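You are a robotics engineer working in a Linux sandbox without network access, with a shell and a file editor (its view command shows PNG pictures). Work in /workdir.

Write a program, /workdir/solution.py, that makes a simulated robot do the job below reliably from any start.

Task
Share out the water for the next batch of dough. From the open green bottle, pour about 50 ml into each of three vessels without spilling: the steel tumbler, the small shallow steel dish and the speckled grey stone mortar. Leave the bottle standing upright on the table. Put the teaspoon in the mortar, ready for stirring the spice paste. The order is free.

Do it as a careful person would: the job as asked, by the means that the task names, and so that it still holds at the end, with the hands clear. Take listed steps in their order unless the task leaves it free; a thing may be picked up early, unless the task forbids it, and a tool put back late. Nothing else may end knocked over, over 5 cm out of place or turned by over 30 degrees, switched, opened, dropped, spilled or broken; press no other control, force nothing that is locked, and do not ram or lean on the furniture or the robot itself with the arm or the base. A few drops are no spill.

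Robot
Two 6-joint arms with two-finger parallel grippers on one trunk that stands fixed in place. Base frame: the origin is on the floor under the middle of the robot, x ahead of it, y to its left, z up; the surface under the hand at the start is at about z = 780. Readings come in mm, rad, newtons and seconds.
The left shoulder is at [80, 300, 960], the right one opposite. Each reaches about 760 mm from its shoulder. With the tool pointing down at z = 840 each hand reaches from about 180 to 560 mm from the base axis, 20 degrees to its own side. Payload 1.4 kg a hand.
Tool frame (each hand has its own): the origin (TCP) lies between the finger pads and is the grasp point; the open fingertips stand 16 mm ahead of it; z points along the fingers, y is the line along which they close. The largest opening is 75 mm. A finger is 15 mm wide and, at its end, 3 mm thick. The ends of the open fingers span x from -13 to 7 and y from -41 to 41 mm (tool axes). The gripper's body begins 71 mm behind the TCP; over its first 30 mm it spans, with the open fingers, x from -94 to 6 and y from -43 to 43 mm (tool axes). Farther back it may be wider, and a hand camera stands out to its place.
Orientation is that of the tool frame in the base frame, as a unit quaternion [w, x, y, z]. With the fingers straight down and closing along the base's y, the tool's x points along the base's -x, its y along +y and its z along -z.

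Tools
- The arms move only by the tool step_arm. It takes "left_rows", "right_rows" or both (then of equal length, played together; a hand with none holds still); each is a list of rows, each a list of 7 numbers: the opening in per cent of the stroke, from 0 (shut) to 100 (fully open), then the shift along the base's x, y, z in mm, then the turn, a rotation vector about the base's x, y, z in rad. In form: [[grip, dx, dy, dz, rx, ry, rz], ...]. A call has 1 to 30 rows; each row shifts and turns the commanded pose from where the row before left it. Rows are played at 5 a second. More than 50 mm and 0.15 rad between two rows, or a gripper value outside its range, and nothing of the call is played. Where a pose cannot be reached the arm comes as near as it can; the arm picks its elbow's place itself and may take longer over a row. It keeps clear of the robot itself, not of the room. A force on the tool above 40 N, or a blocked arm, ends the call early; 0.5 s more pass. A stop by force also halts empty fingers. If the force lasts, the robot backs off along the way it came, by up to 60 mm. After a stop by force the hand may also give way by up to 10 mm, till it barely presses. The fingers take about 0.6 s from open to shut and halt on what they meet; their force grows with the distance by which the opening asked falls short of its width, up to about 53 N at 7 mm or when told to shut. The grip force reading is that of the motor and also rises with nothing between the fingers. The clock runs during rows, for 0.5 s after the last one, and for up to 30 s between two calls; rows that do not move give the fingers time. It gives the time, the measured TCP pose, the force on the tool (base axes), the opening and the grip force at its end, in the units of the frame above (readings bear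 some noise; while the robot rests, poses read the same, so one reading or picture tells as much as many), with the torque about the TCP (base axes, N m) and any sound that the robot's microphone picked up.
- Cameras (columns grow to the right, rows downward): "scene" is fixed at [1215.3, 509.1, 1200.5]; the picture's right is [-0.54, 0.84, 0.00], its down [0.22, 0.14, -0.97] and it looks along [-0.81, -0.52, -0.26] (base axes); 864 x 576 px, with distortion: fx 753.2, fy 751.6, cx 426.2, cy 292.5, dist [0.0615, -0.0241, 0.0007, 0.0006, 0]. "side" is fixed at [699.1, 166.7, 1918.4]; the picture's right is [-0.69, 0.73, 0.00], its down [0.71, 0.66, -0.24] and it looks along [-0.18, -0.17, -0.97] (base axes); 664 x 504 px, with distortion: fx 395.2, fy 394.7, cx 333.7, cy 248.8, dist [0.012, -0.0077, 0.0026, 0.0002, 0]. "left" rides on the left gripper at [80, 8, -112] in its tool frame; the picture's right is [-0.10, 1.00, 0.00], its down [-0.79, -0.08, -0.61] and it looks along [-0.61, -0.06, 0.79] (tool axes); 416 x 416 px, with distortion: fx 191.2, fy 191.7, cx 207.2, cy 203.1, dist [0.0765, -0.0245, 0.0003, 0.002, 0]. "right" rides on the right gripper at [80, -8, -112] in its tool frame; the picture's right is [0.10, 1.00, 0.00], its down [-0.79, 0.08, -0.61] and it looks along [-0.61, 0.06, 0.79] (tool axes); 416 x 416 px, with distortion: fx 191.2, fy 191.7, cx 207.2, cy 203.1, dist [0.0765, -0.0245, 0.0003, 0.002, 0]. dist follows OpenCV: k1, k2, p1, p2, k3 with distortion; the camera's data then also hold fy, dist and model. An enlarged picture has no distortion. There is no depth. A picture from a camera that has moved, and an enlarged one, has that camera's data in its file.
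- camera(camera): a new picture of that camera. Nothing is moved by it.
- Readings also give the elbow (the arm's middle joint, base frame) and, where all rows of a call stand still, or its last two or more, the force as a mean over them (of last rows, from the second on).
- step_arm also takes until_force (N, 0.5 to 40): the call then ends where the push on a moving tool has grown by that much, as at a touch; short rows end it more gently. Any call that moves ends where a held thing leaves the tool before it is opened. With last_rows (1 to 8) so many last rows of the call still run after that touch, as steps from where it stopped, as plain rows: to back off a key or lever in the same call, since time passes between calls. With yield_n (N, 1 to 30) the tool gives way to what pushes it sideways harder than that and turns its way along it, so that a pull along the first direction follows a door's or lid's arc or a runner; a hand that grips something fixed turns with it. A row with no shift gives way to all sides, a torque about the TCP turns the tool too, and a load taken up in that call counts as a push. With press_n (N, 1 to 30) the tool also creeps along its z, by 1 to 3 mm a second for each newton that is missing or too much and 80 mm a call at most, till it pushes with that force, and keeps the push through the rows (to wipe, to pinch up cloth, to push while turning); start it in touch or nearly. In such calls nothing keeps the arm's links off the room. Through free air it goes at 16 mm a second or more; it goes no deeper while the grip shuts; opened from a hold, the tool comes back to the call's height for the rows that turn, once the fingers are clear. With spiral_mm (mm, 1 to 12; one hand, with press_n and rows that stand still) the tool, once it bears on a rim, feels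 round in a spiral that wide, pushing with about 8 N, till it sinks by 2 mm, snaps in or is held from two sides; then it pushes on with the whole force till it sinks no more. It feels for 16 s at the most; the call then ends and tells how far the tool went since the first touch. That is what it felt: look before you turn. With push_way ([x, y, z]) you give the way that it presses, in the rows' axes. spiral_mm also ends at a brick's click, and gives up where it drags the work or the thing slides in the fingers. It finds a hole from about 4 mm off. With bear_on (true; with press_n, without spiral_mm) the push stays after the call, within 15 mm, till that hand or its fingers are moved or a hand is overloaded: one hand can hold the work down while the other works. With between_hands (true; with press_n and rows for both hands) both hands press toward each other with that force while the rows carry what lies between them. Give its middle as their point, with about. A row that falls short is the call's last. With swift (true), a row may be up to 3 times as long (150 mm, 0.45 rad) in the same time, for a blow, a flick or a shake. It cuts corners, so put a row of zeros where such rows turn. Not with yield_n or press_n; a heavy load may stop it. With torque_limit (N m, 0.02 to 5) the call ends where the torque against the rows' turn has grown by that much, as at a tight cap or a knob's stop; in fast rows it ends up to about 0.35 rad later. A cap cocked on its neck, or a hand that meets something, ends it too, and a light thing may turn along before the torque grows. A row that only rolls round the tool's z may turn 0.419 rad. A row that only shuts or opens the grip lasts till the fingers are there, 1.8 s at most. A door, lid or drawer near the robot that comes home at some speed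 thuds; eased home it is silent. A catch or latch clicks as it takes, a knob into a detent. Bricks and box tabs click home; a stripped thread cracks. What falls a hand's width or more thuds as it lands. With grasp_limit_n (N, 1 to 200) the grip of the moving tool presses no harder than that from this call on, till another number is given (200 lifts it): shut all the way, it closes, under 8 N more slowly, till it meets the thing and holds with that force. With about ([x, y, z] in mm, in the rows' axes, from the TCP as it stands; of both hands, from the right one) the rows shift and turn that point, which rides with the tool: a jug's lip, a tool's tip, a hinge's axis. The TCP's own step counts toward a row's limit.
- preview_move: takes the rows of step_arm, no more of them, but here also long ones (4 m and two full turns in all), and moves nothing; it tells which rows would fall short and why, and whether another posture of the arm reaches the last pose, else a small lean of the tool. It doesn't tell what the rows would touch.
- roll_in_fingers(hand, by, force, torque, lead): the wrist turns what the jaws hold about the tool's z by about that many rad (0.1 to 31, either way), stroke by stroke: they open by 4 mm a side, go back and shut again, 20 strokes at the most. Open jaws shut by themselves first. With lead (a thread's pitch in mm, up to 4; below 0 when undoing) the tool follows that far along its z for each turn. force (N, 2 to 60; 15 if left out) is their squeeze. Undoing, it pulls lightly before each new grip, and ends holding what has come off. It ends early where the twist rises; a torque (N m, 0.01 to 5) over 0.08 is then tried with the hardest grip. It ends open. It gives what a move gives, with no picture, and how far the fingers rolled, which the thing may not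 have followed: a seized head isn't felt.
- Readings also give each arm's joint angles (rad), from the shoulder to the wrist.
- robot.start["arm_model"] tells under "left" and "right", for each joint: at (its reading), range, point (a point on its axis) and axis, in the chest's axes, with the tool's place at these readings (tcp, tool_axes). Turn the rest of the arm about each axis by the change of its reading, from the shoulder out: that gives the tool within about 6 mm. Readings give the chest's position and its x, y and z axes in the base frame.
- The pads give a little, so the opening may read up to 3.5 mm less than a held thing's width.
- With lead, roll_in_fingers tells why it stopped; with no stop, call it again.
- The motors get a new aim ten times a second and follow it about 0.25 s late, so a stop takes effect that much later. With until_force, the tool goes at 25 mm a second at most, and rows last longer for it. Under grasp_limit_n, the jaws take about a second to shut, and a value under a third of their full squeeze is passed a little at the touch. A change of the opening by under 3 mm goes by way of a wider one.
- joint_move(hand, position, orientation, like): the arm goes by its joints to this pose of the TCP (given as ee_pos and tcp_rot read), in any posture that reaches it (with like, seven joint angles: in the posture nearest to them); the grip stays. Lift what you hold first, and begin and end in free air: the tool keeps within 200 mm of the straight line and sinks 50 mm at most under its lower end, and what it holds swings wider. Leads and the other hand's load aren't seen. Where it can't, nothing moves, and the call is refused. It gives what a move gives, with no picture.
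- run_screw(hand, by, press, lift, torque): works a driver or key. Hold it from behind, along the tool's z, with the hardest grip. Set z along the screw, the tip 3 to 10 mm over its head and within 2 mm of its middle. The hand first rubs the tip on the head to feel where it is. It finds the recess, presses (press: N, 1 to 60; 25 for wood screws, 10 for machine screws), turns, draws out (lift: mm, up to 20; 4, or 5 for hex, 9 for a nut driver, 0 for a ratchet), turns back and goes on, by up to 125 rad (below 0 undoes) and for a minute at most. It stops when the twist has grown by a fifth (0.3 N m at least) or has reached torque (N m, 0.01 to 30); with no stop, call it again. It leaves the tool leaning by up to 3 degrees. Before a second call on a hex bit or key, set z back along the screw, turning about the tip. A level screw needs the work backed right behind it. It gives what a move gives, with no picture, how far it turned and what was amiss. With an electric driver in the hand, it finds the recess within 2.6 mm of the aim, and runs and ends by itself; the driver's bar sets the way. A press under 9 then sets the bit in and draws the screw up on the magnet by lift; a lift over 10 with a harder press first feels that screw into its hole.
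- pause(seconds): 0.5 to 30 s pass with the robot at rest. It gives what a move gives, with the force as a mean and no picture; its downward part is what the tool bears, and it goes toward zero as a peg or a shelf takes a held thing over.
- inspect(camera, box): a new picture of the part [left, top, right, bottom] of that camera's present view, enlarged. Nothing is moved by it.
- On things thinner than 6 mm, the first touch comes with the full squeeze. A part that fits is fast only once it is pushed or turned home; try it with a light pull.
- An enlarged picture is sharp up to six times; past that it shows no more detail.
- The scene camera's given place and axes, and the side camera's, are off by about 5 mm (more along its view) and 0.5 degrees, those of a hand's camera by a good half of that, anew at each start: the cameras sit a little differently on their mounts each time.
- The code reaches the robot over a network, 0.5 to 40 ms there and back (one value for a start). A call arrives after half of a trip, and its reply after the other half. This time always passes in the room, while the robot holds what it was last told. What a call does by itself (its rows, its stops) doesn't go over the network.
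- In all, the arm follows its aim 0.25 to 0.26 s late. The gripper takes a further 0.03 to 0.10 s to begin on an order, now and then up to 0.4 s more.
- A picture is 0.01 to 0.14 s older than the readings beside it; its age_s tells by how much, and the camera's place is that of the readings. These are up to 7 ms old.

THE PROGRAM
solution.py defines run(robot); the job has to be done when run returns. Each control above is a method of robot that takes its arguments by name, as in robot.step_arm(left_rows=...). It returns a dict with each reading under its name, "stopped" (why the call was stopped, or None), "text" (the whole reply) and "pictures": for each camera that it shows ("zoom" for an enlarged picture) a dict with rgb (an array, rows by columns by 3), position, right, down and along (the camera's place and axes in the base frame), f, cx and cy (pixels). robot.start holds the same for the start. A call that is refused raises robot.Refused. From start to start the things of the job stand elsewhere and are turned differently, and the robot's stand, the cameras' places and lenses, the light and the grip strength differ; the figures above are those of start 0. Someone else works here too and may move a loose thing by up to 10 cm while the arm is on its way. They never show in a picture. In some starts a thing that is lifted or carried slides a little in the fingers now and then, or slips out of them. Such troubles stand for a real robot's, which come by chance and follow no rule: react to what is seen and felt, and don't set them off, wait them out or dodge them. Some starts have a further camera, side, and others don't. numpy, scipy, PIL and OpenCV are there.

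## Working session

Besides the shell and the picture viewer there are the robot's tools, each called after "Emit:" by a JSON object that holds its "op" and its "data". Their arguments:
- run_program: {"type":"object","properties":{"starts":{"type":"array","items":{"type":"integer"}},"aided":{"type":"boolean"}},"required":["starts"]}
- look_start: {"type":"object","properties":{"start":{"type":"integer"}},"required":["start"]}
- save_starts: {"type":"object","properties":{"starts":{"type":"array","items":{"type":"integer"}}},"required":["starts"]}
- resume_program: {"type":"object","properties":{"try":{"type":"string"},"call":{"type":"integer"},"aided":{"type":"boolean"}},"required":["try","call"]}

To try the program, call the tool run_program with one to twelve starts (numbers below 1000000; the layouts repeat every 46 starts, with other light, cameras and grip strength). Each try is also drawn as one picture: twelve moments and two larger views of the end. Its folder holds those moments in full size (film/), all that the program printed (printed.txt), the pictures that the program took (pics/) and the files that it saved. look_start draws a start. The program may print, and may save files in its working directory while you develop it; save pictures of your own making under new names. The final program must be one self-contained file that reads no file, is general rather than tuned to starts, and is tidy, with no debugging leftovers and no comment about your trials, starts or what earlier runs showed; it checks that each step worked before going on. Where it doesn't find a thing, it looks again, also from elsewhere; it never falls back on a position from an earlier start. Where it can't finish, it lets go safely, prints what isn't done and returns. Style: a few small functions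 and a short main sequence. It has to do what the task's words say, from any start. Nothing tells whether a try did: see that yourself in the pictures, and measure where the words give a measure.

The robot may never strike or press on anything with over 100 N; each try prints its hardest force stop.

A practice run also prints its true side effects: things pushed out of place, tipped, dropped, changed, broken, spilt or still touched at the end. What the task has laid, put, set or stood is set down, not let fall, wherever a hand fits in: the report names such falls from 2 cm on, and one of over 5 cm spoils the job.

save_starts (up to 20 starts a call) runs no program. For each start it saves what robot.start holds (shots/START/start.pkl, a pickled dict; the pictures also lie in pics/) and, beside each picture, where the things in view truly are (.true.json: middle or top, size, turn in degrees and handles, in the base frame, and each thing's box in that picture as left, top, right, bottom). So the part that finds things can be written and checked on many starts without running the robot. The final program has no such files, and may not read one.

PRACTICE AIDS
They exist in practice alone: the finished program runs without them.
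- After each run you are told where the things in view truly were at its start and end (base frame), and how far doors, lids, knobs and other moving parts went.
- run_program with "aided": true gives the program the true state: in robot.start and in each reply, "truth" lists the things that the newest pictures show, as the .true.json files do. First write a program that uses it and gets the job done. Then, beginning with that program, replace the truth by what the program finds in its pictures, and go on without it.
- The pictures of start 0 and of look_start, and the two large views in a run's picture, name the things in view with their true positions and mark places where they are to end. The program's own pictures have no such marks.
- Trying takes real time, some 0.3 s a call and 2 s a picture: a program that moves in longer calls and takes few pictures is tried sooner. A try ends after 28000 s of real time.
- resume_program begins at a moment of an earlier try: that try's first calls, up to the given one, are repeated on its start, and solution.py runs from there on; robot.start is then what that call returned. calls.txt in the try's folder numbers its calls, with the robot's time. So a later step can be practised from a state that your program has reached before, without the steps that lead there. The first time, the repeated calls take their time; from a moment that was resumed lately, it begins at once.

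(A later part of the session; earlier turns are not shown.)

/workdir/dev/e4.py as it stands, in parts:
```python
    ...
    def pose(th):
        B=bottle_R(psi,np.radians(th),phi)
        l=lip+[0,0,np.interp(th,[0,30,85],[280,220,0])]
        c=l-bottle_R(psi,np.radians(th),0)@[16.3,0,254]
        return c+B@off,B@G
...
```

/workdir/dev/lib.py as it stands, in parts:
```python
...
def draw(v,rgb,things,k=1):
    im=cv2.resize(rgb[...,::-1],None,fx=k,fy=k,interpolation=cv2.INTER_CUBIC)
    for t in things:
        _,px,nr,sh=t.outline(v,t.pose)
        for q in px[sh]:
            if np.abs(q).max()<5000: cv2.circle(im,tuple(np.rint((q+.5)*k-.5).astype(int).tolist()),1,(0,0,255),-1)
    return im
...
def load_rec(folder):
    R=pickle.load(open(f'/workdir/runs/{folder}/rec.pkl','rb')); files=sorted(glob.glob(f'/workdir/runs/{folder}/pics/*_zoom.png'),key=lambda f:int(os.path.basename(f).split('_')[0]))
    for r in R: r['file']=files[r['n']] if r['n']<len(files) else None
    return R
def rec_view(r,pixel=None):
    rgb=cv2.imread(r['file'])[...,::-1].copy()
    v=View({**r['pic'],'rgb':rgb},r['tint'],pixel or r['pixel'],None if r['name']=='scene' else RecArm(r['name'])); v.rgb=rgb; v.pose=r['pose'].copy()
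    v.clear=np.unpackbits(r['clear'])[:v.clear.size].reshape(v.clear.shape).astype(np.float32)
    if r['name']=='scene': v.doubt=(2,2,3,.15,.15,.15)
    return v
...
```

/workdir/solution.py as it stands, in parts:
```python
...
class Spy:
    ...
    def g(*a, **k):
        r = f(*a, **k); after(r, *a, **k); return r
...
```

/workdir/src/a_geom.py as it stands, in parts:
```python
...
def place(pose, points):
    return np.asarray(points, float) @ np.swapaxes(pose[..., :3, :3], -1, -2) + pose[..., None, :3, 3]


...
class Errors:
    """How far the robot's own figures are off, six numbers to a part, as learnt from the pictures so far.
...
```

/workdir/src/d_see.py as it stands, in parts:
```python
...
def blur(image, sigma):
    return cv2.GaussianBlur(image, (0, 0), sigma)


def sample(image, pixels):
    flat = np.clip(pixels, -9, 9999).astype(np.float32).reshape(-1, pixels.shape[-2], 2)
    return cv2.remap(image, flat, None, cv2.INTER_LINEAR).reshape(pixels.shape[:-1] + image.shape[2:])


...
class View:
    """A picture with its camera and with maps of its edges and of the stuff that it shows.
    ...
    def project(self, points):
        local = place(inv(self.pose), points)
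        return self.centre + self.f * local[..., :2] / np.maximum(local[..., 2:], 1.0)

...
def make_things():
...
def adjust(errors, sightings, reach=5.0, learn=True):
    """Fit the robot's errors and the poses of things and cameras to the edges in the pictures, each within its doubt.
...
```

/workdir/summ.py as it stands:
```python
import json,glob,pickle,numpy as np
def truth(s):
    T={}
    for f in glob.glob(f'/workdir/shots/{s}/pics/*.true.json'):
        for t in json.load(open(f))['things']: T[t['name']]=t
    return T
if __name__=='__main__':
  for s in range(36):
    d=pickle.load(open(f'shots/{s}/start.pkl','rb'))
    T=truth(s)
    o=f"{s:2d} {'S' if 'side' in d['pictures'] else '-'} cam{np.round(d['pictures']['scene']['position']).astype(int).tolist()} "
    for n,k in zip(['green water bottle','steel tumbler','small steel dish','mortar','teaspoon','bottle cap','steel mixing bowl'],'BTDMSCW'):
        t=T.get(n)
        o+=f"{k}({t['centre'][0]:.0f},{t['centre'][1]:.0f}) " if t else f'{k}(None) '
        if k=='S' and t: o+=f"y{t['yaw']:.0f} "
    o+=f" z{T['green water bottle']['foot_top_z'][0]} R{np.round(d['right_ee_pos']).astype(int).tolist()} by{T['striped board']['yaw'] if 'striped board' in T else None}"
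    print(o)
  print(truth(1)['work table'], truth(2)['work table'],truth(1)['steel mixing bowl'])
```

```bash
cd /workdir && for f in hook lib replay fake stub t_dry t_plan t_sv t_sv2 t_level0; do echo "#### $f"; cat dev/$f.py; done; cat mont.py; ls runs runs/* | head -120
```

```text
#### hook


# ---------------------------------------------------------------- DEV HOOKS
import pickle, time, traceback
np.set_printoptions(precision=1, suppress=True, linewidth=200)
NAMES = {'bottle': 'green water bottle', 'tumbler': 'steel tumbler', 'dish': 'small steel dish', 'mortar': 'mortar', 'spoon': 'teaspoon'}
LOG, REC, TRUTH, STATE = [], [], {}, {'t': 0}
def say(*a):
    LOG.append(f"{STATE['t']:.0f} " + ' '.join(str(x) for x in a)); open('log.txt', 'w').write('\n'.join(LOG) + '\n')
class Spy:
    def __init__(s, r): s.r, s.start, s.Refused = r, r.start, r.Refused
    def __getattr__(s, n):
        def call(**k):
            o = getattr(s.r, n)(**k); STATE['t'] = o.get('t', STATE['t']); STATE['calls'] = STATE.get('calls', 0) + 1
            for t in o.get('truth') or []: TRUTH[t['name']] = t
            if n == 'inspect': STATE['fresh'] = [t['name'] for t in o.get('truth') or []]
            if n == 'inspect': STATE['pic'] = {k: v for k, v in o['pictures']['zoom'].items() if k != 'rgb'}; STATE['n'] = STATE.get('n', -1) + 1
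            return o
        return call
def true_of(n):
    t = TRUTH.get(NAMES[n])
    return t and f"true {t['centre']} yaw {t.get('yaw')} tilt {t.get('tilt')} z {t.get('foot_top_z')}"
def believed(k, n):
    p = k.things[n].pose; c = place(p, [(-47, 0, 7) if n == 'spoon' else (0, 0, k.things[n].height / 2)])[0]
    return f"{n} {c} tilt {tilt(p):.1f} " + (f"yaw {bearing(p[1, 0], p[0, 0]):.0f} " if n == 'spoon' else '') + f"votes {k.things[n].votes:.2f} {true_of(n)}"
def wrap(owner, name, after):
    f = owner[name] if isinstance(owner, dict) else getattr(owner, name)
    def g(*a, **k):
        r = f(*a, **k); after(r, *a, **k); return r
    owner.__setitem__(name, g) if isinstance(owner, dict) else setattr(owner, name, g)
def rec_picture(r, k, arm, middle=None, *a, **kw):
    if r:
        v = r[0]; REC.append(dict(n=STATE['n'], t=STATE['t'], by=[f.name for f in traceback.extract_stack()][-5:-2], name=arm.name if arm else 'scene', pic=STATE['pic'], pose=v.pose, pixel=v.pixel,
            tint=k.tints[arm.name if arm else 'scene'], clear=np.packbits(v.clear > 0), things={n: t.pose for n, t in k.things.items()}, truth=dict(TRUTH), tools={a.name: (a.tool, a.bottle, a.spoon) for a in k.arms}, expected=getattr(k, 'expected', None)))
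def err(arm):
    s = steps_between(np.array([arm.tools(arm.goal), arm.tool]))[0]; R = arm.tool[:3, :3]
    return f"err(tool) {s[:3] @ R} {np.degrees(s[3:]) @ R} bias {arm.bias}"
G = globals()
wrap(Kitchen, 'picture', rec_picture)
wrap(Kitchen, 'survey', lambda r, k, *a: [say('survey', believed(k, n)) for n in k.standing] + [say(a.name, 'offset', a.offset, 'mount', a.mount[:3, 3]) for a in k.arms] + [cv2.imwrite('map.png', np.maximum(np.max([(d == 0) * min(2 * (top - TABLE) + 60, 255) for n, (d, top) in k.blocks('table').items()], 0), k.bare * 50).astype(np.uint8)[::-1, ::-1])])
wrap(Kitchen, 'examine', lambda r, k, arm, n: say(f'examine {r:.1f}', believed(k, n), 'off', arm.offset))
wrap(Arm, 'settle', lambda r, arm, *a: say('  settle', arm.name[0], arm.tool[:3, 3], err(arm)))
wrap(Arm, 'jaws', lambda r, arm, g, **k: say('  jaws', arm.name[0], g, arm.opening, arm.tool[:3, 3], err(arm), 'call', STATE['calls']))
wrap(G, 'aim_bottle', lambda r, k, arm, n, *a: say('aim', believed(k, 'bottle'), '|', believed(k, n), 'spin', r[1], 'head', round(bearing(r[0][1, 0], r[0][0, 0])), 'h', r[0][2, 3] - TABLE, 'grip', (inv(BODY) @ inv(arm.bottle))[:3, 3]))
wrap(G, 'tip', lambda r, arm, m, s, angle: say(f'tip want {angle:.2f} reached {r:.2f}'))
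wrap(G, 'gauge', lambda r, k, arm: say(f'gauge {r:.1f}', believed(k, 'bottle'), 'grip', (inv(BODY) @ inv(arm.bottle))[:3, 3], 'call', STATE['calls']))
_run = run
def run(robot):
    t0 = time.time()
    try: _run(Spy(robot))
    except Exception: print(traceback.format_exc()[-1500:])
    finally: pickle.dump(REC, open('rec.pkl', 'wb')); print('sim', STATE['t'], 'real', round(time.time() - t0), *STATE.get('brief', []))
#### lib
import os; os.environ['OPENBLAS_NUM_THREADS']='1'; os.environ.setdefault('MALLOC_TRIM_THRESHOLD_','1000000000')
import sys,glob,pickle,time; sys.path.insert(0,'/workdir/dev'); sys.path.insert(0,'/workdir')
import ctypes; ctypes.CDLL('libc.so.6').mallopt(-1,2**30); ctypes.CDLL('libc.so.6').mallopt(-3,2**25)
from mont import mont
from summ import truth
for f in sorted(glob.glob('/workdir/src/[a-'+os.environ.get('UPTO','z')+']_*.py')): exec(compile(open(f).read(),f,'exec'))
np.set_printoptions(precision=2,suppress=True,linewidth=200)
NAMES={'bottle':'green water bottle','tumbler':'steel tumbler','dish':'small steel dish','mortar':'mortar','spoon':'teaspoon'}
def true_poses(s):
    T=truth(s); return {k:shift(*T[n]['centre'][:2],TABLE)@(turn('z',T[n]['yaw'])@shift(47) if k=='spoon' else np.eye(4)) for k,n in NAMES.items()}
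def draw(v,rgb,things,k=1):
    im=cv2.resize(rgb[...,::-1],None,fx=k,fy=k,interpolation=cv2.INTER_CUBIC)
    for t in things:
        _,px,nr,sh=t.outline(v,t.pose)
        for q in px[sh]:
            if np.abs(q).max()<5000: cv2.circle(im,tuple(np.rint((q+.5)*k-.5).astype(int).tolist()),1,(0,0,255),-1)
    return im
from fake import Fake
def survey_views(s,keep=lambda k,d:d['name']!='side',run='009'):
    o=pickle.load(open(glob.glob(f'/workdir/runs/{run}_start{s}/survey.pkl')[0],'rb')); f=Fake(s); arms={n:Arm(f,n) for n in('left','right')}; views=[]
    for k,d in enumerate(o):
        if not keep(k,d): continue
        a=arms.get(d['name'])
        if a:
            T=d['tool'][a.name]; q=Rotation.from_matrix(T[:3,:3]).as_quat(); a.reading={a.name+'_ee_pos':T[:3,3],a.name+'_tcp_rot':[q[3],*q[:3]]}
        v=View(d['pic'],cloth_tint(d['pic']['rgb']),1 if a else 1.3,a); v.rgb=d['pic']['rgb']
        for n,b in d['balls'].items():
            if n!=d['name']: v.hide(b)
        views.append(v)
    return views,arms
class RecArm:
    def __init__(s,name): s.name=name; s.joints=s.offset=np.zeros(6); s.tool=s.mount=np.eye(4)
def load_rec(folder):
    R=pickle.load(open(f'/workdir/runs/{folder}/rec.pkl','rb')); files=sorted(glob.glob(f'/workdir/runs/{folder}/pics/*_zoom.png'),key=lambda f:int(os.path.basename(f).split('_')[0]))
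    for r in R: r['file']=files[r['n']] if r['n']<len(files) else None
    return R
def rec_view(r,pixel=None):
    rgb=cv2.imread(r['file'])[...,::-1].copy()
    v=View({**r['pic'],'rgb':rgb},r['tint'],pixel or r['pixel'],None if r['name']=='scene' else RecArm(r['name'])); v.rgb=rgb; v.pose=r['pose'].copy()
    v.clear=np.unpackbits(r['clear'])[:v.clear.size].reshape(v.clear.shape).astype(np.float32)
    if r['name']=='scene': v.doubt=(2,2,3,.15,.15,.15)
    return v
class FakeHold:
    def __init__(s,r):
        s.name,(s.tool,s.bottle,_)=[(n,t) for n,t in r['tools'].items() if t[1] is not None][0]
#### replay
from lib import *
class Replay(Fake):
    """Feeds recorded pictures to a Kitchen."""
    def __init__(s,folder):
        s.n=int(folder.split('start')[1]); super().__init__(s.n%46); s.R=load_rec(folder); s.next=None
        P=s.start['pictures']
        for name in('scene','left','right'):
            P[name]=dict(P[name],rgb=cv2.imread(f'/workdir/runs/{folder}/pics/000_{name}.png')[...,::-1].copy())
        P['scene'].update({k:v for k,v in [r for r in s.R if r['name']=='scene'][0]['pic'].items() if k=='position'})
        import json; j=json.load(open(f'/workdir/runs/{folder}/pics/000_scene.json')); P['scene'].update({k:j[k] for k in('position','right','down','along')})
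        s.K=Kitchen(s); s.given={a.name:a.mount for a in s.K.arms}
    def set_joints(s,a,q):
        T=link_poses(a.drawn_seat,q)[3]; q=Rotation.from_matrix(T[:3,:3]).as_quat()
        a.reading=dict(a.reading); a.reading.update({a.name+'_ee_pos':T[:3,3],a.name+'_tcp_rot':[q[3],*q[:3]]}); a.goal=a.joints
    def view(s,k,pixel=None):
        r=s.R[k]; K=s.K; arm={a.name:a for a in K.arms}.get(r['name'])
        if 'joints' in r:
            for a in K.arms: s.set_joints(a,r['joints'][a.name])
        elif arm: s.set_joints(arm,solve_joints(arm.drawn_seat,camera_pose(r['pic'])@inv(s.given[arm.name])))
        rgb=cv2.imread(r['file'])[...,::-1].copy()
        v=View({**r['pic'],'rgb':rgb},r['tint'],pixel or r['pixel'],partial(arm.camera,arm.joints) if arm else K.scene,arm); v.rgb=rgb
        if not(arm and r['tools'][arm.name][1] is not None): v.clear=np.unpackbits(r['clear'])[:v.clear.size].reshape(v.clear.shape).astype(np.float32)
        return v
    def survey(s):
        K=s.K
        def look(j):
            views=[s.view(k) for k in range(9)]
            for a in K.arms: a.mount=find_mount([v for v in views if v.arm is a],a.mount)
            s.views=views; return views
        K.look_round=look; K.survey(set())
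    def true(s,k,name): return np.array(s.R[k]['truth'][NAMES[name]]['centre'])
#### fake
"""A kinematic stand-in for the robot, to test planning offline."""
import pickle,numpy as np
from scipy.spatial.transform import Rotation as Rot
class Fake:
    Refused=RuntimeError
    def __init__(s,start):
        s.start=pickle.load(open(f'/workdir/shots/{start}/start.pkl','rb')); s.r={k:v for k,v in s.start.items() if k!='pictures'}; s.t=0; s.trace=[]
    def step_arm(s,left_rows=None,right_rows=None,**kw):
        s.r=dict(s.r)
        for h,rows in(('left',left_rows),('right',right_rows)):
            if not rows: continue
            assert len(rows)<=30
            p=np.array(s.r[h+'_ee_pos'],float); q=s.r[h+'_tcp_rot']; R=Rot.from_quat([*q[1:],q[0]])
            for r in rows:
                assert np.linalg.norm(r[1:4])<=50 and np.linalg.norm(r[4:])<=.15,r
                p=p+r[1:4]; R=Rot.from_rotvec(r[4:])*R
            q=R.as_quat(); s.r[h+'_ee_pos']=p; s.r[h+'_tcp_rot']=[q[3],*q[:3]]; s.t+=len(rows)*.2+.5
        s.r['t']=s.t
        return s.r
    def pause(s,seconds): s.t+=seconds; s.r=dict(s.r,t=s.t); return s.r
#### stub


def read_water(kitchen, arm):
    middle = place(kitchen.things["bottle"].pose, [(0, 0, 30)])[0]
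    for camera in (kitchen.other(arm), None):
        kitchen.picture(camera, middle, 62, 0.5)
    return getattr(kitchen, "expected", 175.0)


def check_spoon(kitchen, arm):
    rim = kitchen.things["mortar"].pose[:3, 3] + [0, 0, 80]
    for camera in (arm, kitchen.other(arm), None):
        kitchen.picture(camera, rim, 130)
#### t_dry
import lib, t_plan
from t_plan import *
G=lib.__dict__
class F2(Fake):
    def step_arm(s,left_rows=None,right_rows=None,**kw):
        super().step_arm(left_rows,right_rows)
        for h,rows in(('left',left_rows),('right',right_rows)):
            if rows:
                g=rows[-1][0]
                if g>0: s.r[h+'_opening']=g*.75
                elif 'grasp_limit_n' in kw: z=s.r[h+'_ee_pos'][2]-780; s.r[h+'_opening']=6 if z<50 else 70 if z<200 else 32
                a=[a for a in K.arms if a.name==h][0]; a.reading=s.r
                b=a.balls(); g=gap_between(b,K.other(a).balls())
                if g<20: import traceback; print(h,round(g),[f.name for f in traceback.extract_stack()][-7:-1],a.tool[:3,3],K.other(a).tool[:3,3],K.other(a).joints)
                s.low=min(s.low,gap_between(b,K.other(a).balls())); s.n+=1
        s.r['stopped']=None
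        return s.r
t_plan.Fake=F2
Kitchen.picture=lambda *a,**k:[]
Kitchen.examine=lambda *a:0.
Kitchen.find_again=lambda *a:[1]
def fh(self,arm,views): self.things['bottle'].pose=arm.tool@arm.bottle; return [1]
Kitchen.find_held=fh
G['adjust']=lambda *a,**k:{}
G['read_water']=lambda k,a:getattr(k,'expected',175)
G['check_spoon']=lambda *a:None
log=[]
for n in('lift_bottle','stand_bottle','lift_spoon','lay_spoon_handy'):
    def wrap(f,n):
        def g(k,*a):
            r=f(k,*a); log.append(n.replace('_bottle','')+(':'+a[0].name[0] if n!='lay_spoon_handy' else '')+('N' if n=='lift_bottle' and a[1] is NECK else '')+(str(k.things['bottle'].pose[:2,3].astype(int)) if n=='stand_bottle' else '')); return r
        return g
    G[n]=wrap(G[n],n)
for s in [int(x) for x in sys.argv[1:]] or range(36):
    K=kitchen_for(s); K.robot.low=999; K.robot.n=0; t0=time.time(); log.clear()
    G['Kitchen']=lambda r:K
    G['run'](K.robot); print(s,f'sim {K.robot.t:.0f}s calls {K.robot.n} cpu {time.time()-t0:.0f} gap {K.robot.low:.0f}',*log,flush=True)
#### t_plan
from lib import *
def kitchen_for(s):
    k=Kitchen(Fake(s)); P=true_poses(s); T=truth(s)
    for n,p in P.items(): k.things[n].pose=p
    k.standing=set(P); k.fixtures=fixed_blocks()
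    t=T.get('work table',dict(top=[780,300,780],size=[1760,1070],yaw=-90)); R=inv(shift(*t['top'])@turn('z',t['yaw'])); L=place(R,np.dstack([GRID_X,GRID_Y,GRID_X*0]))
    k.bare=(np.abs(L[...,0])<t['size'][0]/2)&(np.abs(L[...,1])<t['size'][1]/2)
    for n,t in T.items():
        if n in NAMES.values() or 'foot_top_z' not in t or abs(t['foot_top_z'][0]-780)>6: continue
        L=place(inv(shift(*t['centre'])@turn('z',t['yaw'])),np.dstack([GRID_X,GRID_Y,GRID_X*0]))
        fp=np.hypot(L[...,0],L[...,1])<t['size'][0]/2 if 'bowl' in n else (np.abs(L[...,0])<t['size'][0]/2)&(np.abs(L[...,1])<t['size'][1]/2)
        if fp.any(): k.fixtures[n]=block(fp,t['foot_top_z'][1])
    return k
if __name__=='__main__':
  for s in range(36):
    k=kitchen_for(s); o=f'{s:2d} '; t0=time.time()
    for a in k.arms:
        o+=f'| {a.name[0]} body {grasp_ease(k,a,BODY):3.0f} neck {grasp_ease(k,a,NECK):3.0f} '
        for n,st in(('mortar',95),('tumbler',98),('dish',104)):
            e,l,sp=plan_pour(k,a,n,st); o+=f'{n[0]} {e:3.0f}'+(f' h{l[2,3]-k.things[n].height:.0f} y{bearing(l[1,0],l[0,0]):.0f} s{sp} ' if e>0 else ' ')
    print(o,f'{time.time()-t0:.1f}')
#### t_sv
from replay import *
for folder in sys.argv[1:]:
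    t0=time.time(); P=Replay(folder); P.survey(); K=P.K
    print(folder,f'{time.time()-t0:.0f}s',*[f"{n} {place(t.pose,[(-47*(n=='spoon'),0,0)])[0,:2]-P.true(8,n)[:2]}" for n,t in K.things.items() if n in K.standing])
    sd=norm(K.errors.spread,axis=1).reshape(-1,6)
    for k,part in enumerate(Errors.DOUBTS): print('   ',part,K.errors[part],'+-',sd[k])
    f=f'/workdir/runs/{folder}/truefit.pkl'
    if os.path.exists(f):
        T=pickle.load(open(f,'rb')); C=pickle.load(open(f'/workdir/runs/{folder}/calib.pkl','rb')); a={a.name:a for a in K.arms}[C[0]['name']]
        Q=np.array([c['raw'] for c in C]); true=link_poses(CHEST@nudge(T['base'])@shift(y=300*a.side),Q+T['off'])[3]; d=a.tools(Q)@inv(true)
        e=a.tools(Q)[:,:3,3]-true[:,:3,3]; r=np.degrees(Rotation.from_matrix(d[:,:3,:3]).as_rotvec())
        print('  TRUE',T['base'],T['off'],'\n  tool err mean',e.mean(0),'sd',e.std(0),'rot',r.mean(0),r.std(0))
#### t_sv2
from replay import *
for folder in sys.argv[1:]:
    P=Replay(folder); P.survey(); K=P.K; spots=table_spots(6)
    S=[x for n in K.standing for x in locate(P.views,K.things[n],spots,1.5)]; old={v:v.pose for v in P.views}
    K.errors.spread=Errors().spread*1.5; K.errors.values=K.errors.values*0
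    for v in P.views: v.pose=v.anchor()
    S=[(v,t,v.pose@inv(old[v])@p) for v,t,p in S]
    TP=true_poses(P.n%46)
    for n,t in K.things.items(): t.pose=TP[n]; t.doubt=(.4,.4,0,0,0,.3*(n=='spoon'))
    adjust(K.errors,S); print(folder,len(S))
    sd=norm(K.errors.spread,axis=1).reshape(-1,6)
    for k,part in enumerate(Errors.DOUBTS): print('   ',part,K.errors[part],'+-',sd[k])
    for v in P.views:
        d=inv(v.anchor())@v.pose; print('     view',d[:3,3],np.degrees(Rotation.from_matrix(d[:3,:3]).as_rotvec()),[[n for n,t in K.things.items() if t is x[1]][0][0] for x in S if x[0] is v])
#### t_level0
from lib import *
cases=[]
for folder in sys.argv[1:]:
    R=load_rec(folder)
    for k,r in enumerate(R):
        if r['by'][-1]=='read_water' and r['name']!='scene':
            views=[rec_view(q) for q in R[k:k+2]]; b=make_things()['bottle']; b.pose=r['things']['bottle']; b.doubt=(3,3,3,.5,.5,0)
            adjust([(v,b,b.pose) for v in views],4)
            H=np.arange(-2,56,.25); out=[]
            for v in views:
                c=place(b.pose,np.c_[H*0,H*0,H]); e=v.pose[:3,3]-c[80]; a0=np.arctan2(e[1],e[0])
                rad=np.interp(H,[0,4,10,43],[28,32,34.8,34.8])
                for off in (0,np.pi):
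                    a=a0+off+np.radians(np.linspace(-60,60,60)); P=c[:,None]+rad[:,None,None]*np.c_[np.cos(a),np.sin(a),a*0]
                    out.append(sample(blur(v.rgb.astype(np.float32),1),v.project(P)))
            cases.append(out)
pickle.dump(cases,open('/tmp/cases.pkl','wb'))
rows=[]
for out in cases:
    im=np.hstack([np.clip((o-np.median(o,axis=(0,1)))*5+128,0,255) for o in out]+[np.zeros((len(H),8,3))])[::-1]; rows.append(im)
im=np.vstack([np.hstack(rows[i:i+6]) for i in range(0,len(rows),6)]); cv2.imwrite('/workdir/v/g.png',im[...,::-1])
import sys,cv2,numpy as np
def mont(ims,cols,w=None):
    if w: ims=[cv2.resize(i,(w,int(i.shape[0]*w/i.shape[1])),interpolation=cv2.INTER_AREA if w<i.shape[1] else cv2.INTER_CUBIC) for i in ims]
    H=max(i.shape[0] for i in ims);W=max(i.shape[1] for i in ims)
    rows=(len(ims)+cols-1)//cols
    o=np.zeros((rows*H,cols*W,3),np.uint8)
    for k,i in enumerate(ims): o[k//cols*H:k//cols*H+i.shape[0],k%cols*W:k%cols*W+i.shape[1]]=i
    return o
if __name__=='__main__':
    out,cols,w=sys.argv[1],int(sys.argv[2]),int(sys.argv[3])
    ims=[]
    for f in sys.argv[4:]:
        i=cv2.imread(f)
        if w: i=cv2.resize(i,(w,int(i.shape[0]*w/i.shape[1])),interpolation=cv2.INTER_AREA if w<i.shape[1] else cv2.INTER_CUBIC)
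        cv2.putText(i,'/'.join(f.split('/')[-3:])[-34:],(3,12),0,0.42,(0,0,255),1); ims.append(i)
    cv2.imwrite(out,mont(ims,cols))
runs:
003_start0
004_start22
005_start4
006_start35
007_start35
008_start1
008_start17
008_start18
008_start2
008_start29
008_start6
009_start0
009_start1
009_start10
009_start11
009_start2
009_start3
009_start4
009_start5
009_start6
009_start7
009_start8
009_start9
010_start0
010_start1
010_start3
010_start35
011_start0
011_start3
011_start46
011_start47

runs/003_start0:
calls.txt
film
film.png
pics
printed.txt
solution.py

runs/004_start22:
calls.txt
film
film.png
pics
printed.txt
solution.py

runs/005_start4:
calls.txt
film
film.png
pics
printed.txt
solution.py

runs/006_start35:
calls.txt
film
film.png
pics
printed.txt
solution.py

runs/007_start35:
calls.txt
film
film.png
pics
printed.txt
solution.py

runs/008_start1:
calls.txt
film
film.png
pics
printed.txt
solution.py
survey.pkl

runs/008_start17:
calls.txt
film
film.png
pics
printed.txt
solution.py
survey.pkl

runs/008_start18:
calls.txt
film
film.png
pics
printed.txt
solution.py
survey.pkl

runs/008_start2:
calls.txt
film
film.png
pics
printed.txt
solution.py
survey.pkl

runs/008_start29:
calls.txt
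film
film.png
pics
printed.txt
solution.py
survey.pkl

runs/008_start6:
calls.txt
```

View /workdir/runs/010_start0/film.png

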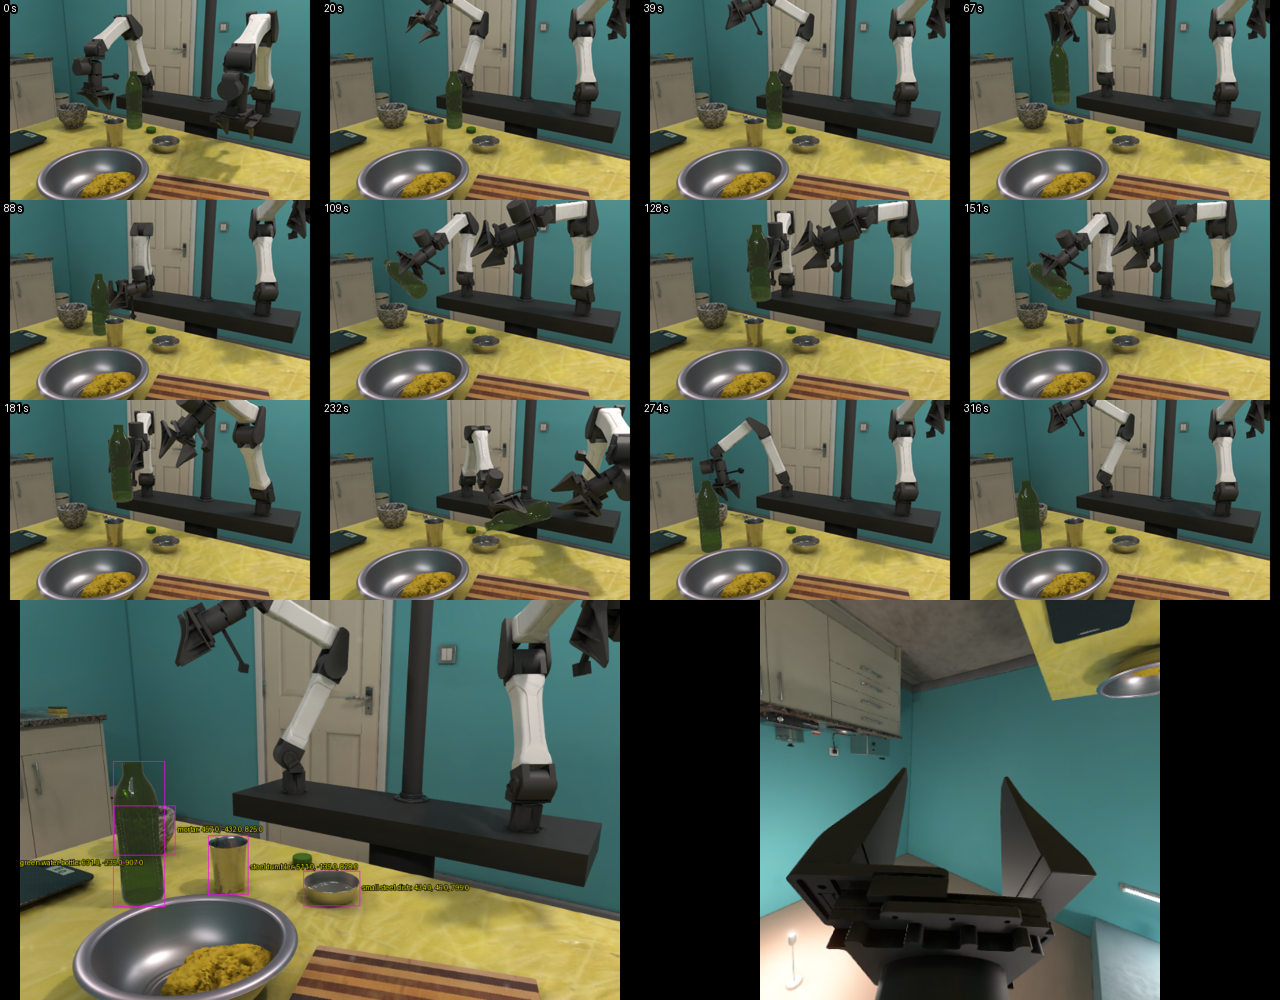

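```bash
cd /workdir && cat runs/010_start0/printed.txt | head -40; cut -c1-260 runs/010_start0/log.txt | grep -v settle | head -70; python3 - <<'E'
import sys; sys.path.insert(0,'dev')
import os; os.environ['UPTO']='e'
from lib import *
R=load_rec('010_start0')
for k,r in enumerate(R): print(k,r['n'],round(r['t']),r['name'],r['by'][-2:],os.path.basename(r['file']),r['pic']['f'].__round__(), r['pixel'].__round__(1))
E
```

```text
sim 315.6 real 1080
39 survey dish [441.7  48.6 795. ] tilt 0.0 votes 3.48 true [434.0, 46.0, 795.0] yaw -66.0 tilt 0 z [780.0, 811.0]
39 survey tumbler [ 520.1 -131.4  827. ] tilt 0.0 votes 1.81 true [511.0, -135.0, 828.0] yaw -168.0 tilt 0 z [780.0, 875.0]
39 survey mortar [ 467.4 -428.6  823.8] tilt 0.0 votes 1.05 true [457.0, -432.0, 825.0] yaw -164.0 tilt 0 z [780.0, 870.0]
39 survey spoon [ 306. -417.  787.] tilt 0.0 yaw 90 votes 0.87 true [298.0, -422.0, 787.0] yaw 89.0 tilt 0 z [780.0, 794.0]
39 survey bottle [ 329.3 -185.3  906.8] tilt 0.0 votes 3.29 true [320.0, -188.0, 907.0] yaw 103.0 tilt 0 z [780.0, 1034.0]
39 right offset [ 0.1 -0.9 -0.5 -2.7 -1.   3. ] mount [  79.1   -4.7 -108.9]
39 left offset [ 0.1  0.7  0.4  0.1 -0.6  1.9] mount [  77.3    8.1 -110.5]
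50 examine 3.1 bottle [ 331.  -187.9  906.8] tilt 0.0 votes 1.28 true [320.0, -188.0, 907.0] yaw 103.0 tilt 0 z [780.0, 1034.0] off [ 0.2 -0.9 -0.3 -2.7 -0.9  3. ]
53 examine 2.0 bottle [ 332.5 -186.4  906.8] tilt 0.0 votes 1.77 true [320.0, -188.0, 907.0] yaw 103.0 tilt 0 z [780.0, 1034.0] off [ 0.3 -0.9 -0.2 -2.7 -0.7  2.9]
55 examine 0.5 bottle [ 332.3 -186.   906.8] tilt 0.0 votes 1.72 true [320.0, -188.0, 907.0] yaw 103.0 tilt 0 z [780.0, 1034.0] off [ 0.4 -0.8 -0.2 -2.7 -0.6  2.9]
62   jaws r 0 32.8 [ 334.2 -186.5 1027.7] err(tool) [-3.6 -1.1  1.7] [-0.1 -0.9 -0.1] bias [-0.3  0.2  0.3 -0.5 -0.4 -0.2] call 37
75   jaws r 100 74.7 [ 468.6 -255.9 1028.3] err(tool) [-0.2  0.6 -0.2] [-0.1  0.1  0.1] bias [0. 0. 0. 0. 0. 0.] call 48
77 examine 10.7 bottle [ 463.1 -255.3  906.8] tilt 0.0 votes 0.96 true [457.0, -258.0, 907.0] yaw 95.0 tilt 0 z [780.0, 1034.0] off [ 0.4 -0.8 -0.2 -2.7 -0.6  2.9]
83 examine 9.4 bottle [ 472.2 -253.1  906.8] tilt 0.0 votes 1.38 true [457.0, -258.0, 907.0] yaw 95.0 tilt 0 z [780.0, 1034.0] off [ 0.6 -0.9 -0.2 -3.2 -0.3  2.3]
85 examine 1.9 bottle [ 471.8 -251.2  906.8] tilt 0.0 votes 1.55 true [457.0, -258.0, 907.0] yaw 95.0 tilt 0 z [780.0, 1034.0] off [ 0.8 -0.7  0.2 -4.8 -0.1  1.8]
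86 examine 1.4 bottle [ 470.9 -250.1  906.8] tilt 0.0 votes 0.90 true [457.0, -258.0, 907.0] yaw 95.0 tilt 0 z [780.0, 1034.0] off [ 0.8 -0.6  0.3 -5.2 -0.1  1.8]
93   jaws r 0 72.3 [ 474.3 -251.3  889.6] err(tool) [2.3 0.1 0.9] [-0.1  0.4 -0.4] bias [-0.1  0.4 -0.3  0.4 -0.4 -0.2] call 67
103 gauge 175.0 bottle [ 531.5  -94.6 1111.2] tilt 1.7 votes 0.90 true [525.0, -97.0, 1113.0] yaw 129.0 tilt 1 z [985.0, 1241.0] grip [-4.7  1.8  9.6] call 77
113 aim bottle [ 486.7 -315.3  961.7] tilt 83.2 votes 0.90 true [480.0, -315.0, 965.0] yaw 33.0 tilt 83 z [909.0, 1020.0] | mortar [ 467.  -428.3  823.8] tilt 0.0 votes 0.49 true [457.0, -432.0, 825.0] yaw -164.0 tilt 0 z [780.0, 870.0] spin 60 head -100 h 135
124 tip want 93.12 reached 93.16
129 gauge 144.9 bottle [ 532.6  -82.1 1099.2] tilt 0.2 votes 0.90 true [526.0, -85.0, 1100.0] yaw 129.0 tilt 1 z [973.0, 1228.0] grip [-4.2  2.4  9. ] call 97
138 aim bottle [ 485.6 -313.9  965.9] tilt 83.0 votes 0.90 true [478.0, -315.0, 969.0] yaw 34.0 tilt 83 z [913.0, 1025.0] | mortar [ 468.3 -425.6  823.8] tilt 0.0 votes 0.52 true [457.0, -432.0, 825.0] yaw -164.0 tilt 0 z [780.0, 870.0] spin 60 head -100 h 135
150 tip want 93.92 reached 93.81
155 gauge 128.1 bottle [ 532.3  -82.2 1099.1] tilt 0.5 votes 0.90 true [526.0, -85.0, 1101.0] yaw 130.0 tilt 1 z [973.0, 1228.0] grip [-4.6  2.3  8.6] call 117
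164 aim bottle [478.7 -16.2 958.1] tilt 82.3 votes 0.90 true [473.0, -17.0, 960.0] yaw 156.0 tilt 82 z [901.0, 1018.0] | tumbler [ 518.9 -131.2  827. ] tilt 0.0 votes 0.85 true [511.0, -135.0, 828.0] yaw -168.0 tilt 0 z [780.0, 875.0] spin 75 head -70 h 128.0 
177 tip want 95.33 reached 95.20
183 gauge 95.9 bottle [ 536.1  -78.  1104.4] tilt 1.0 votes 0.90 true [530.0, -80.0, 1106.0] yaw 130.0 tilt 1 z [979.0, 1234.0] grip [-4.9  1.4  9.3] call 137
192 aim bottle [478.7 -14.8 960.9] tilt 81.8 votes 0.90 true [470.0, -18.0, 957.0] yaw 153.0 tilt 82 z [899.0, 1016.0] | tumbler [ 507.8 -141.9  827. ] tilt 0.0 votes 0.70 true [511.0, -135.0, 828.0] yaw -168.0 tilt 0 z [780.0, 875.0] spin 75 head -70 h 128.0 
204 tip want 96.13 reached 96.33
209 gauge 75.0 bottle [ 536.2  -83.  1101.9] tilt 1.2 votes 0.90 true [529.0, -87.0, 1104.0] yaw 130.0 tilt 1 z [976.0, 1231.0] grip [-4.1 -0.8  8.2] call 157
225 aim bottle [339.  125.6 897.1] tilt 81.7 votes 0.90 true [335.0, 124.0, 898.0] yaw 95.0 tilt 82 z [839.0, 957.0] | dish [439.   49.8 795. ] tilt 0.0 votes 1.37 true [434.0, 46.0, 795.0] yaw -66.0 tilt 0 z [780.0, 811.0] spin 60 head -40 h 78.0 grip [ 0.9 1
240 tip want 102.52 reached 102.61
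247 gauge 27.8 bottle [ 527.3  -78.1 1112.1] tilt 0.9 votes 0.90 true [525.0, -78.0, 1114.0] yaw 130.0 tilt 1 z [987.0, 1242.0] grip [-5.9  1.6 14. ] call 177
264   jaws r 100 74.8 [ 649.6 -226.5  893.1] err(tool) [-0.3  0.4  0.2] [-0.  -0.2 -0. ] bias [0. 0. 0. 0. 0. 0.] call 187
266 examine 15.6 bottle [ 650.1 -229.2  906.8] tilt 0.0 votes 1.47 true [631.0, -235.0, 907.0] yaw 125.0 tilt 0 z [780.0, 1034.0] off [ 0.6 -0.2 -0.1 -4.4 -0.3  2.3]
276 examine 4.9 spoon [ 311.3 -415.4  787. ] tilt 0.0 yaw 91 votes 0.87 true [298.0, -422.0, 787.0] yaw 89.0 tilt 0 z [780.0, 794.0] off [ 0.6 -0.3 -0.2 -4.3 -0.3  2.3]
278 examine 1.0 spoon [ 312.1 -414.7  787. ] tilt 0.0 yaw 91 votes 0.86 true [298.0, -422.0, 787.0] yaw 89.0 tilt 0 z [780.0, 794.0] off [ 0.6 -0.3 -0.2 -4.2 -0.3  2.3]
281   jaws r 40.0 29.9 [ 309.8 -464.3  873.1] err(tool) [ 0.2 -2.2  2. ] [0.4 0.4 0.4] bias [-0.4  0.4 -0.1  0.5 -0.2 -0.1] call 199
286   jaws r 0 8.0 [ 310.2 -464.   795.8] err(tool) [ 2.2 -2.9 -7.1] [0.5 0.4 0.2] bias [-0.1  0.4  0.2  0.2 -0.2 -0.1] call 203
296 examine 7.6 mortar [ 461.  -427.5  823.8] tilt 0.0 votes 0.32 true [457.0, -432.0, 825.0] yaw -164.0 tilt 0 z [780.0, 870.0] off [ 0.   1.   0.   0.8 -1.   2.2]
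304   jaws r 40.0 29.9 [ 461.5 -488.3  911.7] err(tool) [-4.8  0.6 -3.9] [-0.7 -0.4  0.4] bias [-0.3 -0.6  0.6 -0.5  0.3 -0.5] call 215
308   jaws r 100 74.8 [ 465.1 -468.9 1040.9] err(tool) [-4.4  4.2  0.1] [-1.5 -0.5  1. ] bias [-0.3 -0.6  0.6 -0.5  0.3 -0.5] call 217
0 0 10 right ['survey', 'look_round'] 006_zoom.png 201 1
1 1 12 right ['survey', 'look_round'] 009_zoom.png 201 1
2 2 16 right ['survey', 'look_round'] 011_zoom.png 201 1
3 3 20 right ['survey', 'look_round'] 014_zoom.png 201 1
4 4 25 left ['survey', 'look_round'] 018_zoom.png 201 1
5 5 27 left ['survey', 'look_round'] 020_zoom.png 201 1
6 6 32 left ['survey', 'look_round'] 023_zoom.png 201 1
7 7 35 left ['survey', 'look_round'] 025_zoom.png 201 1
8 8 39 scene ['survey', 'look_round'] 028_zoom.png 758 1.3
9 9 50 right ['g', 'examine'] 032_zoom.png 220 1.4
10 10 50 scene ['g', 'examine'] 033_zoom.png 1518 1.7
11 11 53 right ['g', 'examine'] 035_zoom.png 222 1.4
12 12 53 scene ['g', 'examine'] 036_zoom.png 1518 1.7
13 13 55 right ['g', 'examine'] 038_zoom.png 201 1.5
14 14 55 scene ['g', 'examine'] 039_zoom.png 1512 1.7
15 15 77 right ['g', 'examine'] 061_zoom.png 217 1.4
16 16 77 scene ['g', 'examine'] 062_zoom.png 1409 1.7
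17 17 83 right ['g', 'examine'] 066_zoom.png 201 1.7
18 18 83 scene ['g', 'examine'] 067_zoom.png 1423 1.7
19 19 85 right ['g', 'examine'] 069_zoom.png 216 1.4
20 20 85 scene ['g', 'examine'] 070_zoom.png 1409 1.7
21 21 86 right ['g', 'examine'] 072_zoom.png 201 1.6
22 22 86 scene ['g', 'examine'] 073_zoom.png 1409 1.7
23 23 103 left ['g', 'gauge'] 089_zoom.png 329 1.6
24 24 103 scene ['g', 'gauge'] 090_zoom.png 1512 2.2
25 25 103 left ['gauge', 'read_water'] 091_zoom.png 864 1.7
26 26 103 scene ['gauge', 'read_water'] 092_zoom.png 4289 2.3
27 27 113 left ['g', 'aim_bottle'] 099_zoom.png 363 1.1
28 28 113 scene ['g', 'aim_bottle'] 100_zoom.png 1507 1.8
29 29 129 left ['g', 'gauge'] 113_zoom.png 325 1.7
30 30 129 scene ['g', 'gauge'] 114_zoom.png 1506 2.2
31 31 129 left ['gauge', 'read_water'] 115_zoom.png 832 1.7
32 32 129 scene ['gauge', 'read_water'] 116_zoom.png 4249 2.3
33 33 138 left ['g', 'aim_bottle'] 122_zoom.png 363 1.1
34 34 138 scene ['g', 'aim_bottle'] 123_zoom.png 1507 1.8
35 35 155 left ['g', 'gauge'] 136_zoom.png 325 1.6
36 36 155 scene ['g', 'gauge'] 137_zoom.png 1512 2.2
37 37 155 left ['gauge', 'read_water'] 138_zoom.png 839 1.7
38 38 155 scene ['gauge', 'read_water'] 139_zoom.png 4249 2.3
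39 39 164 left ['g', 'aim_bottle'] 145_zoom.png 252 1.1
40 40 164 scene ['g', 'aim_bottle'] 146_zoom.png 1305 1.8
41 41 183 left ['g', 'gauge'] 159_zoom.png 348 1.6
42 42 183 scene ['g', 'gauge'] 160_zoom.png 1501 2.2
43 43 183 left ['gauge', 'read_water'] 161_zoom.png 830 1.7
44 44 183 scene ['gauge', 'read_water'] 162_zoom.png 4209 2.3
45 45 192 left ['g', 'aim_bottle'] 168_zoom.png 246 1.1
46 46 192 scene ['g', 'aim_bottle'] 169_zoom.png 1305 1.8
47 47 209 left ['g', 'gauge'] 181_zoom.png 324 1.6
48 48 209 scene ['g', 'gauge'] 182_zoom.png 1506 2.2
49 49 209 left ['gauge', 'read_water'] 183_zoom.png 822 1.7
50 50 209 scene ['gauge', 'read_water'] 184_zoom.png 4249 2.3
51 51 225 left ['g', 'aim_bottle'] 191_zoom.png 296 1.1
52 52 225 scene ['g', 'aim_bottle'] 192_zoom.png 1359 1.8
53 53 247 left ['g', 'gauge'] 204_zoom.png 239 1.7
54 54 247 scene ['g', 'gauge'] 205_zoom.png 1506 2.2
55 55 247 left ['gauge', 'read_water'] 206_zoom.png 761 1.7
56 56 247 scene ['gauge', 'read_water'] 207_zoom.png 4249 2.3
57 57 266 right ['g', 'examine'] 220_zoom.png 201 1.7
58 58 266 scene ['g', 'examine'] 221_zoom.png 1225 1.7
59 59 276 right ['g', 'examine'] 226_zoom.png 201 1.5
60 60 276 scene ['g', 'examine'] 227_zoom.png 1709 1.7
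61 61 278 right ['g', 'examine'] 229_zoom.png 201 1.5
62 62 278 scene ['g', 'examine'] 230_zoom.png 1702 1.7
63 63 296 left ['g', 'examine'] 240_zoom.png 563 1.4
64 64 296 scene ['g', 'examine'] 241_zoom.png 1546 1.7
65 65 308 right ['put_spoon', 'check_spoon'] 252_zoom.png 231 2.2
66 66 308 left ['put_spoon', 'check_spoon'] 253_zoom.png 883 2.1
67 67 308 scene ['put_spoon', 'check_spoon'] 254_zoom.png 2648 2.9
```

```bash
cd /workdir && python3 - <<'E'
import re
s=open('dev/lib.py').read()
a=s.index('def survey_views'); b=s.index('def load_rec')
s=s[:a]+s[b:]
a=s.index('def rec_view'); 
s=s[:a]+'''def rec_view(r,pixel=None):
    rgb=cv2.imread(r['file'])[...,::-1].copy(); p=r['pose'].copy()
    v=View({**r['pic'],'rgb':rgb},r['tint'],pixel or r['pixel'],lambda:p,r['name']!='scene'); v.rgb=rgb
    v.clear=np.unpackbits(r['clear'])[:v.clear.size].reshape(v.clear.shape).astype(np.float32)
    return v
'''
open('dev/lib.py','w').write(s)
E
cat > dev/t_level0.py <<'E'
from lib import *
cases=[]
for folder in sys.argv[1:]:
    R=load_rec(folder)
    for k,r in enumerate(R):
        if r['by'][-1]=='read_water' and r['name']!='scene':
            H=np.arange(-2,56,.25); out=[]; clear=[]
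            for q in R[k:k+2]:
                v=rec_view(q); b=make_things()['bottle']; b.pose=r['things']['bottle']; b.doubt=(5,5,5,.7,.7,0)
                adjust(Errors(),[(v,b,b.pose)],4)
                c=place(b.pose,np.c_[H*0,H*0,H]); e=v.pose[:3,3]-c[80]; a0=np.arctan2(e[1],e[0])
                rad=np.interp(H,[0,4,10,43],[28,32,34.8,34.8])
                for off in (0,np.pi):
                    a=a0+off+np.radians(np.linspace(-60,60,60)); P=c[:,None]+rad[:,None,None]*np.c_[np.cos(a),np.sin(a),a*0]
                    out.append(sample(blur(v.rgb.astype(np.float32),1),v.project(P)))
                cv2.imwrite(f'/tmp/lv_{len(cases):02d}_{q["name"]=="scene":d}.png',draw(v,v.rgb,[b]))
            cases.append(out); print(len(cases)-1,folder,r['expected'])
pickle.dump(cases,open('/tmp/cases.pkl','wb'))
rows=[]
for out in cases:
    im=np.hstack([np.clip((o-np.median(o,axis=(0,1)))*5+128,0,255) for o in out]+[np.zeros((len(H),8,3))])[::-1]; rows.append(im)
while len(rows)%6: rows.append(rows[0]*0)
im=np.vstack([np.hstack(rows[i:i+6]) for i in range(0,len(rows),6)]); cv2.imwrite('/workdir/v/g.png',im[...,::-1])
E
UPTO=e python3 dev/t_level0.py 010_start0 010_start1 010_start3 010_start35 && python3 mont.py v/h.png 6 250 /tmp/lv_0[0-5]_0.png /tmp/lv_0[0-5]_1.png /tmp/lv_{06,07,08,09,10,11}_0.png /tmp/lv_{06,07,08,09,10,11}_1.png
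```

```text
0 010_start0 None
1 010_start0 144.88581370245814
2 010_start0 128.06090034052949
3 010_start0 95.94900447187143
4 010_start0 75.03932457306121
5 010_start0 27.756314961861257
6 010_start1 None
7 010_start1 142.94541924001652
8 010_start1 123.20741747421579
9 010_start1 83.37678029245751
10 010_start1 78.55816777481664
11 010_start1 30.96936142885093
12 010_start3 None
13 010_start3 147.64101946353807
14 010_start3 128.72508133961162
15 010_start3 86.50994290918476
16 010_start3 82.22087995666868
17 010_start3 34.35348006859246
18 010_start35 None
19 010_start35 141.02210596649354
20 010_start35 125.16657944828813
21 010_start35 89.14992213122844
22 010_start35 70.56888714717005
23 010_start35 23.089927288303414[ WARN:0@28.539] global loadsave.cpp:1063 imwrite_ Unsupported depth image for selected encoder is fallbacked to CV_8U.
```

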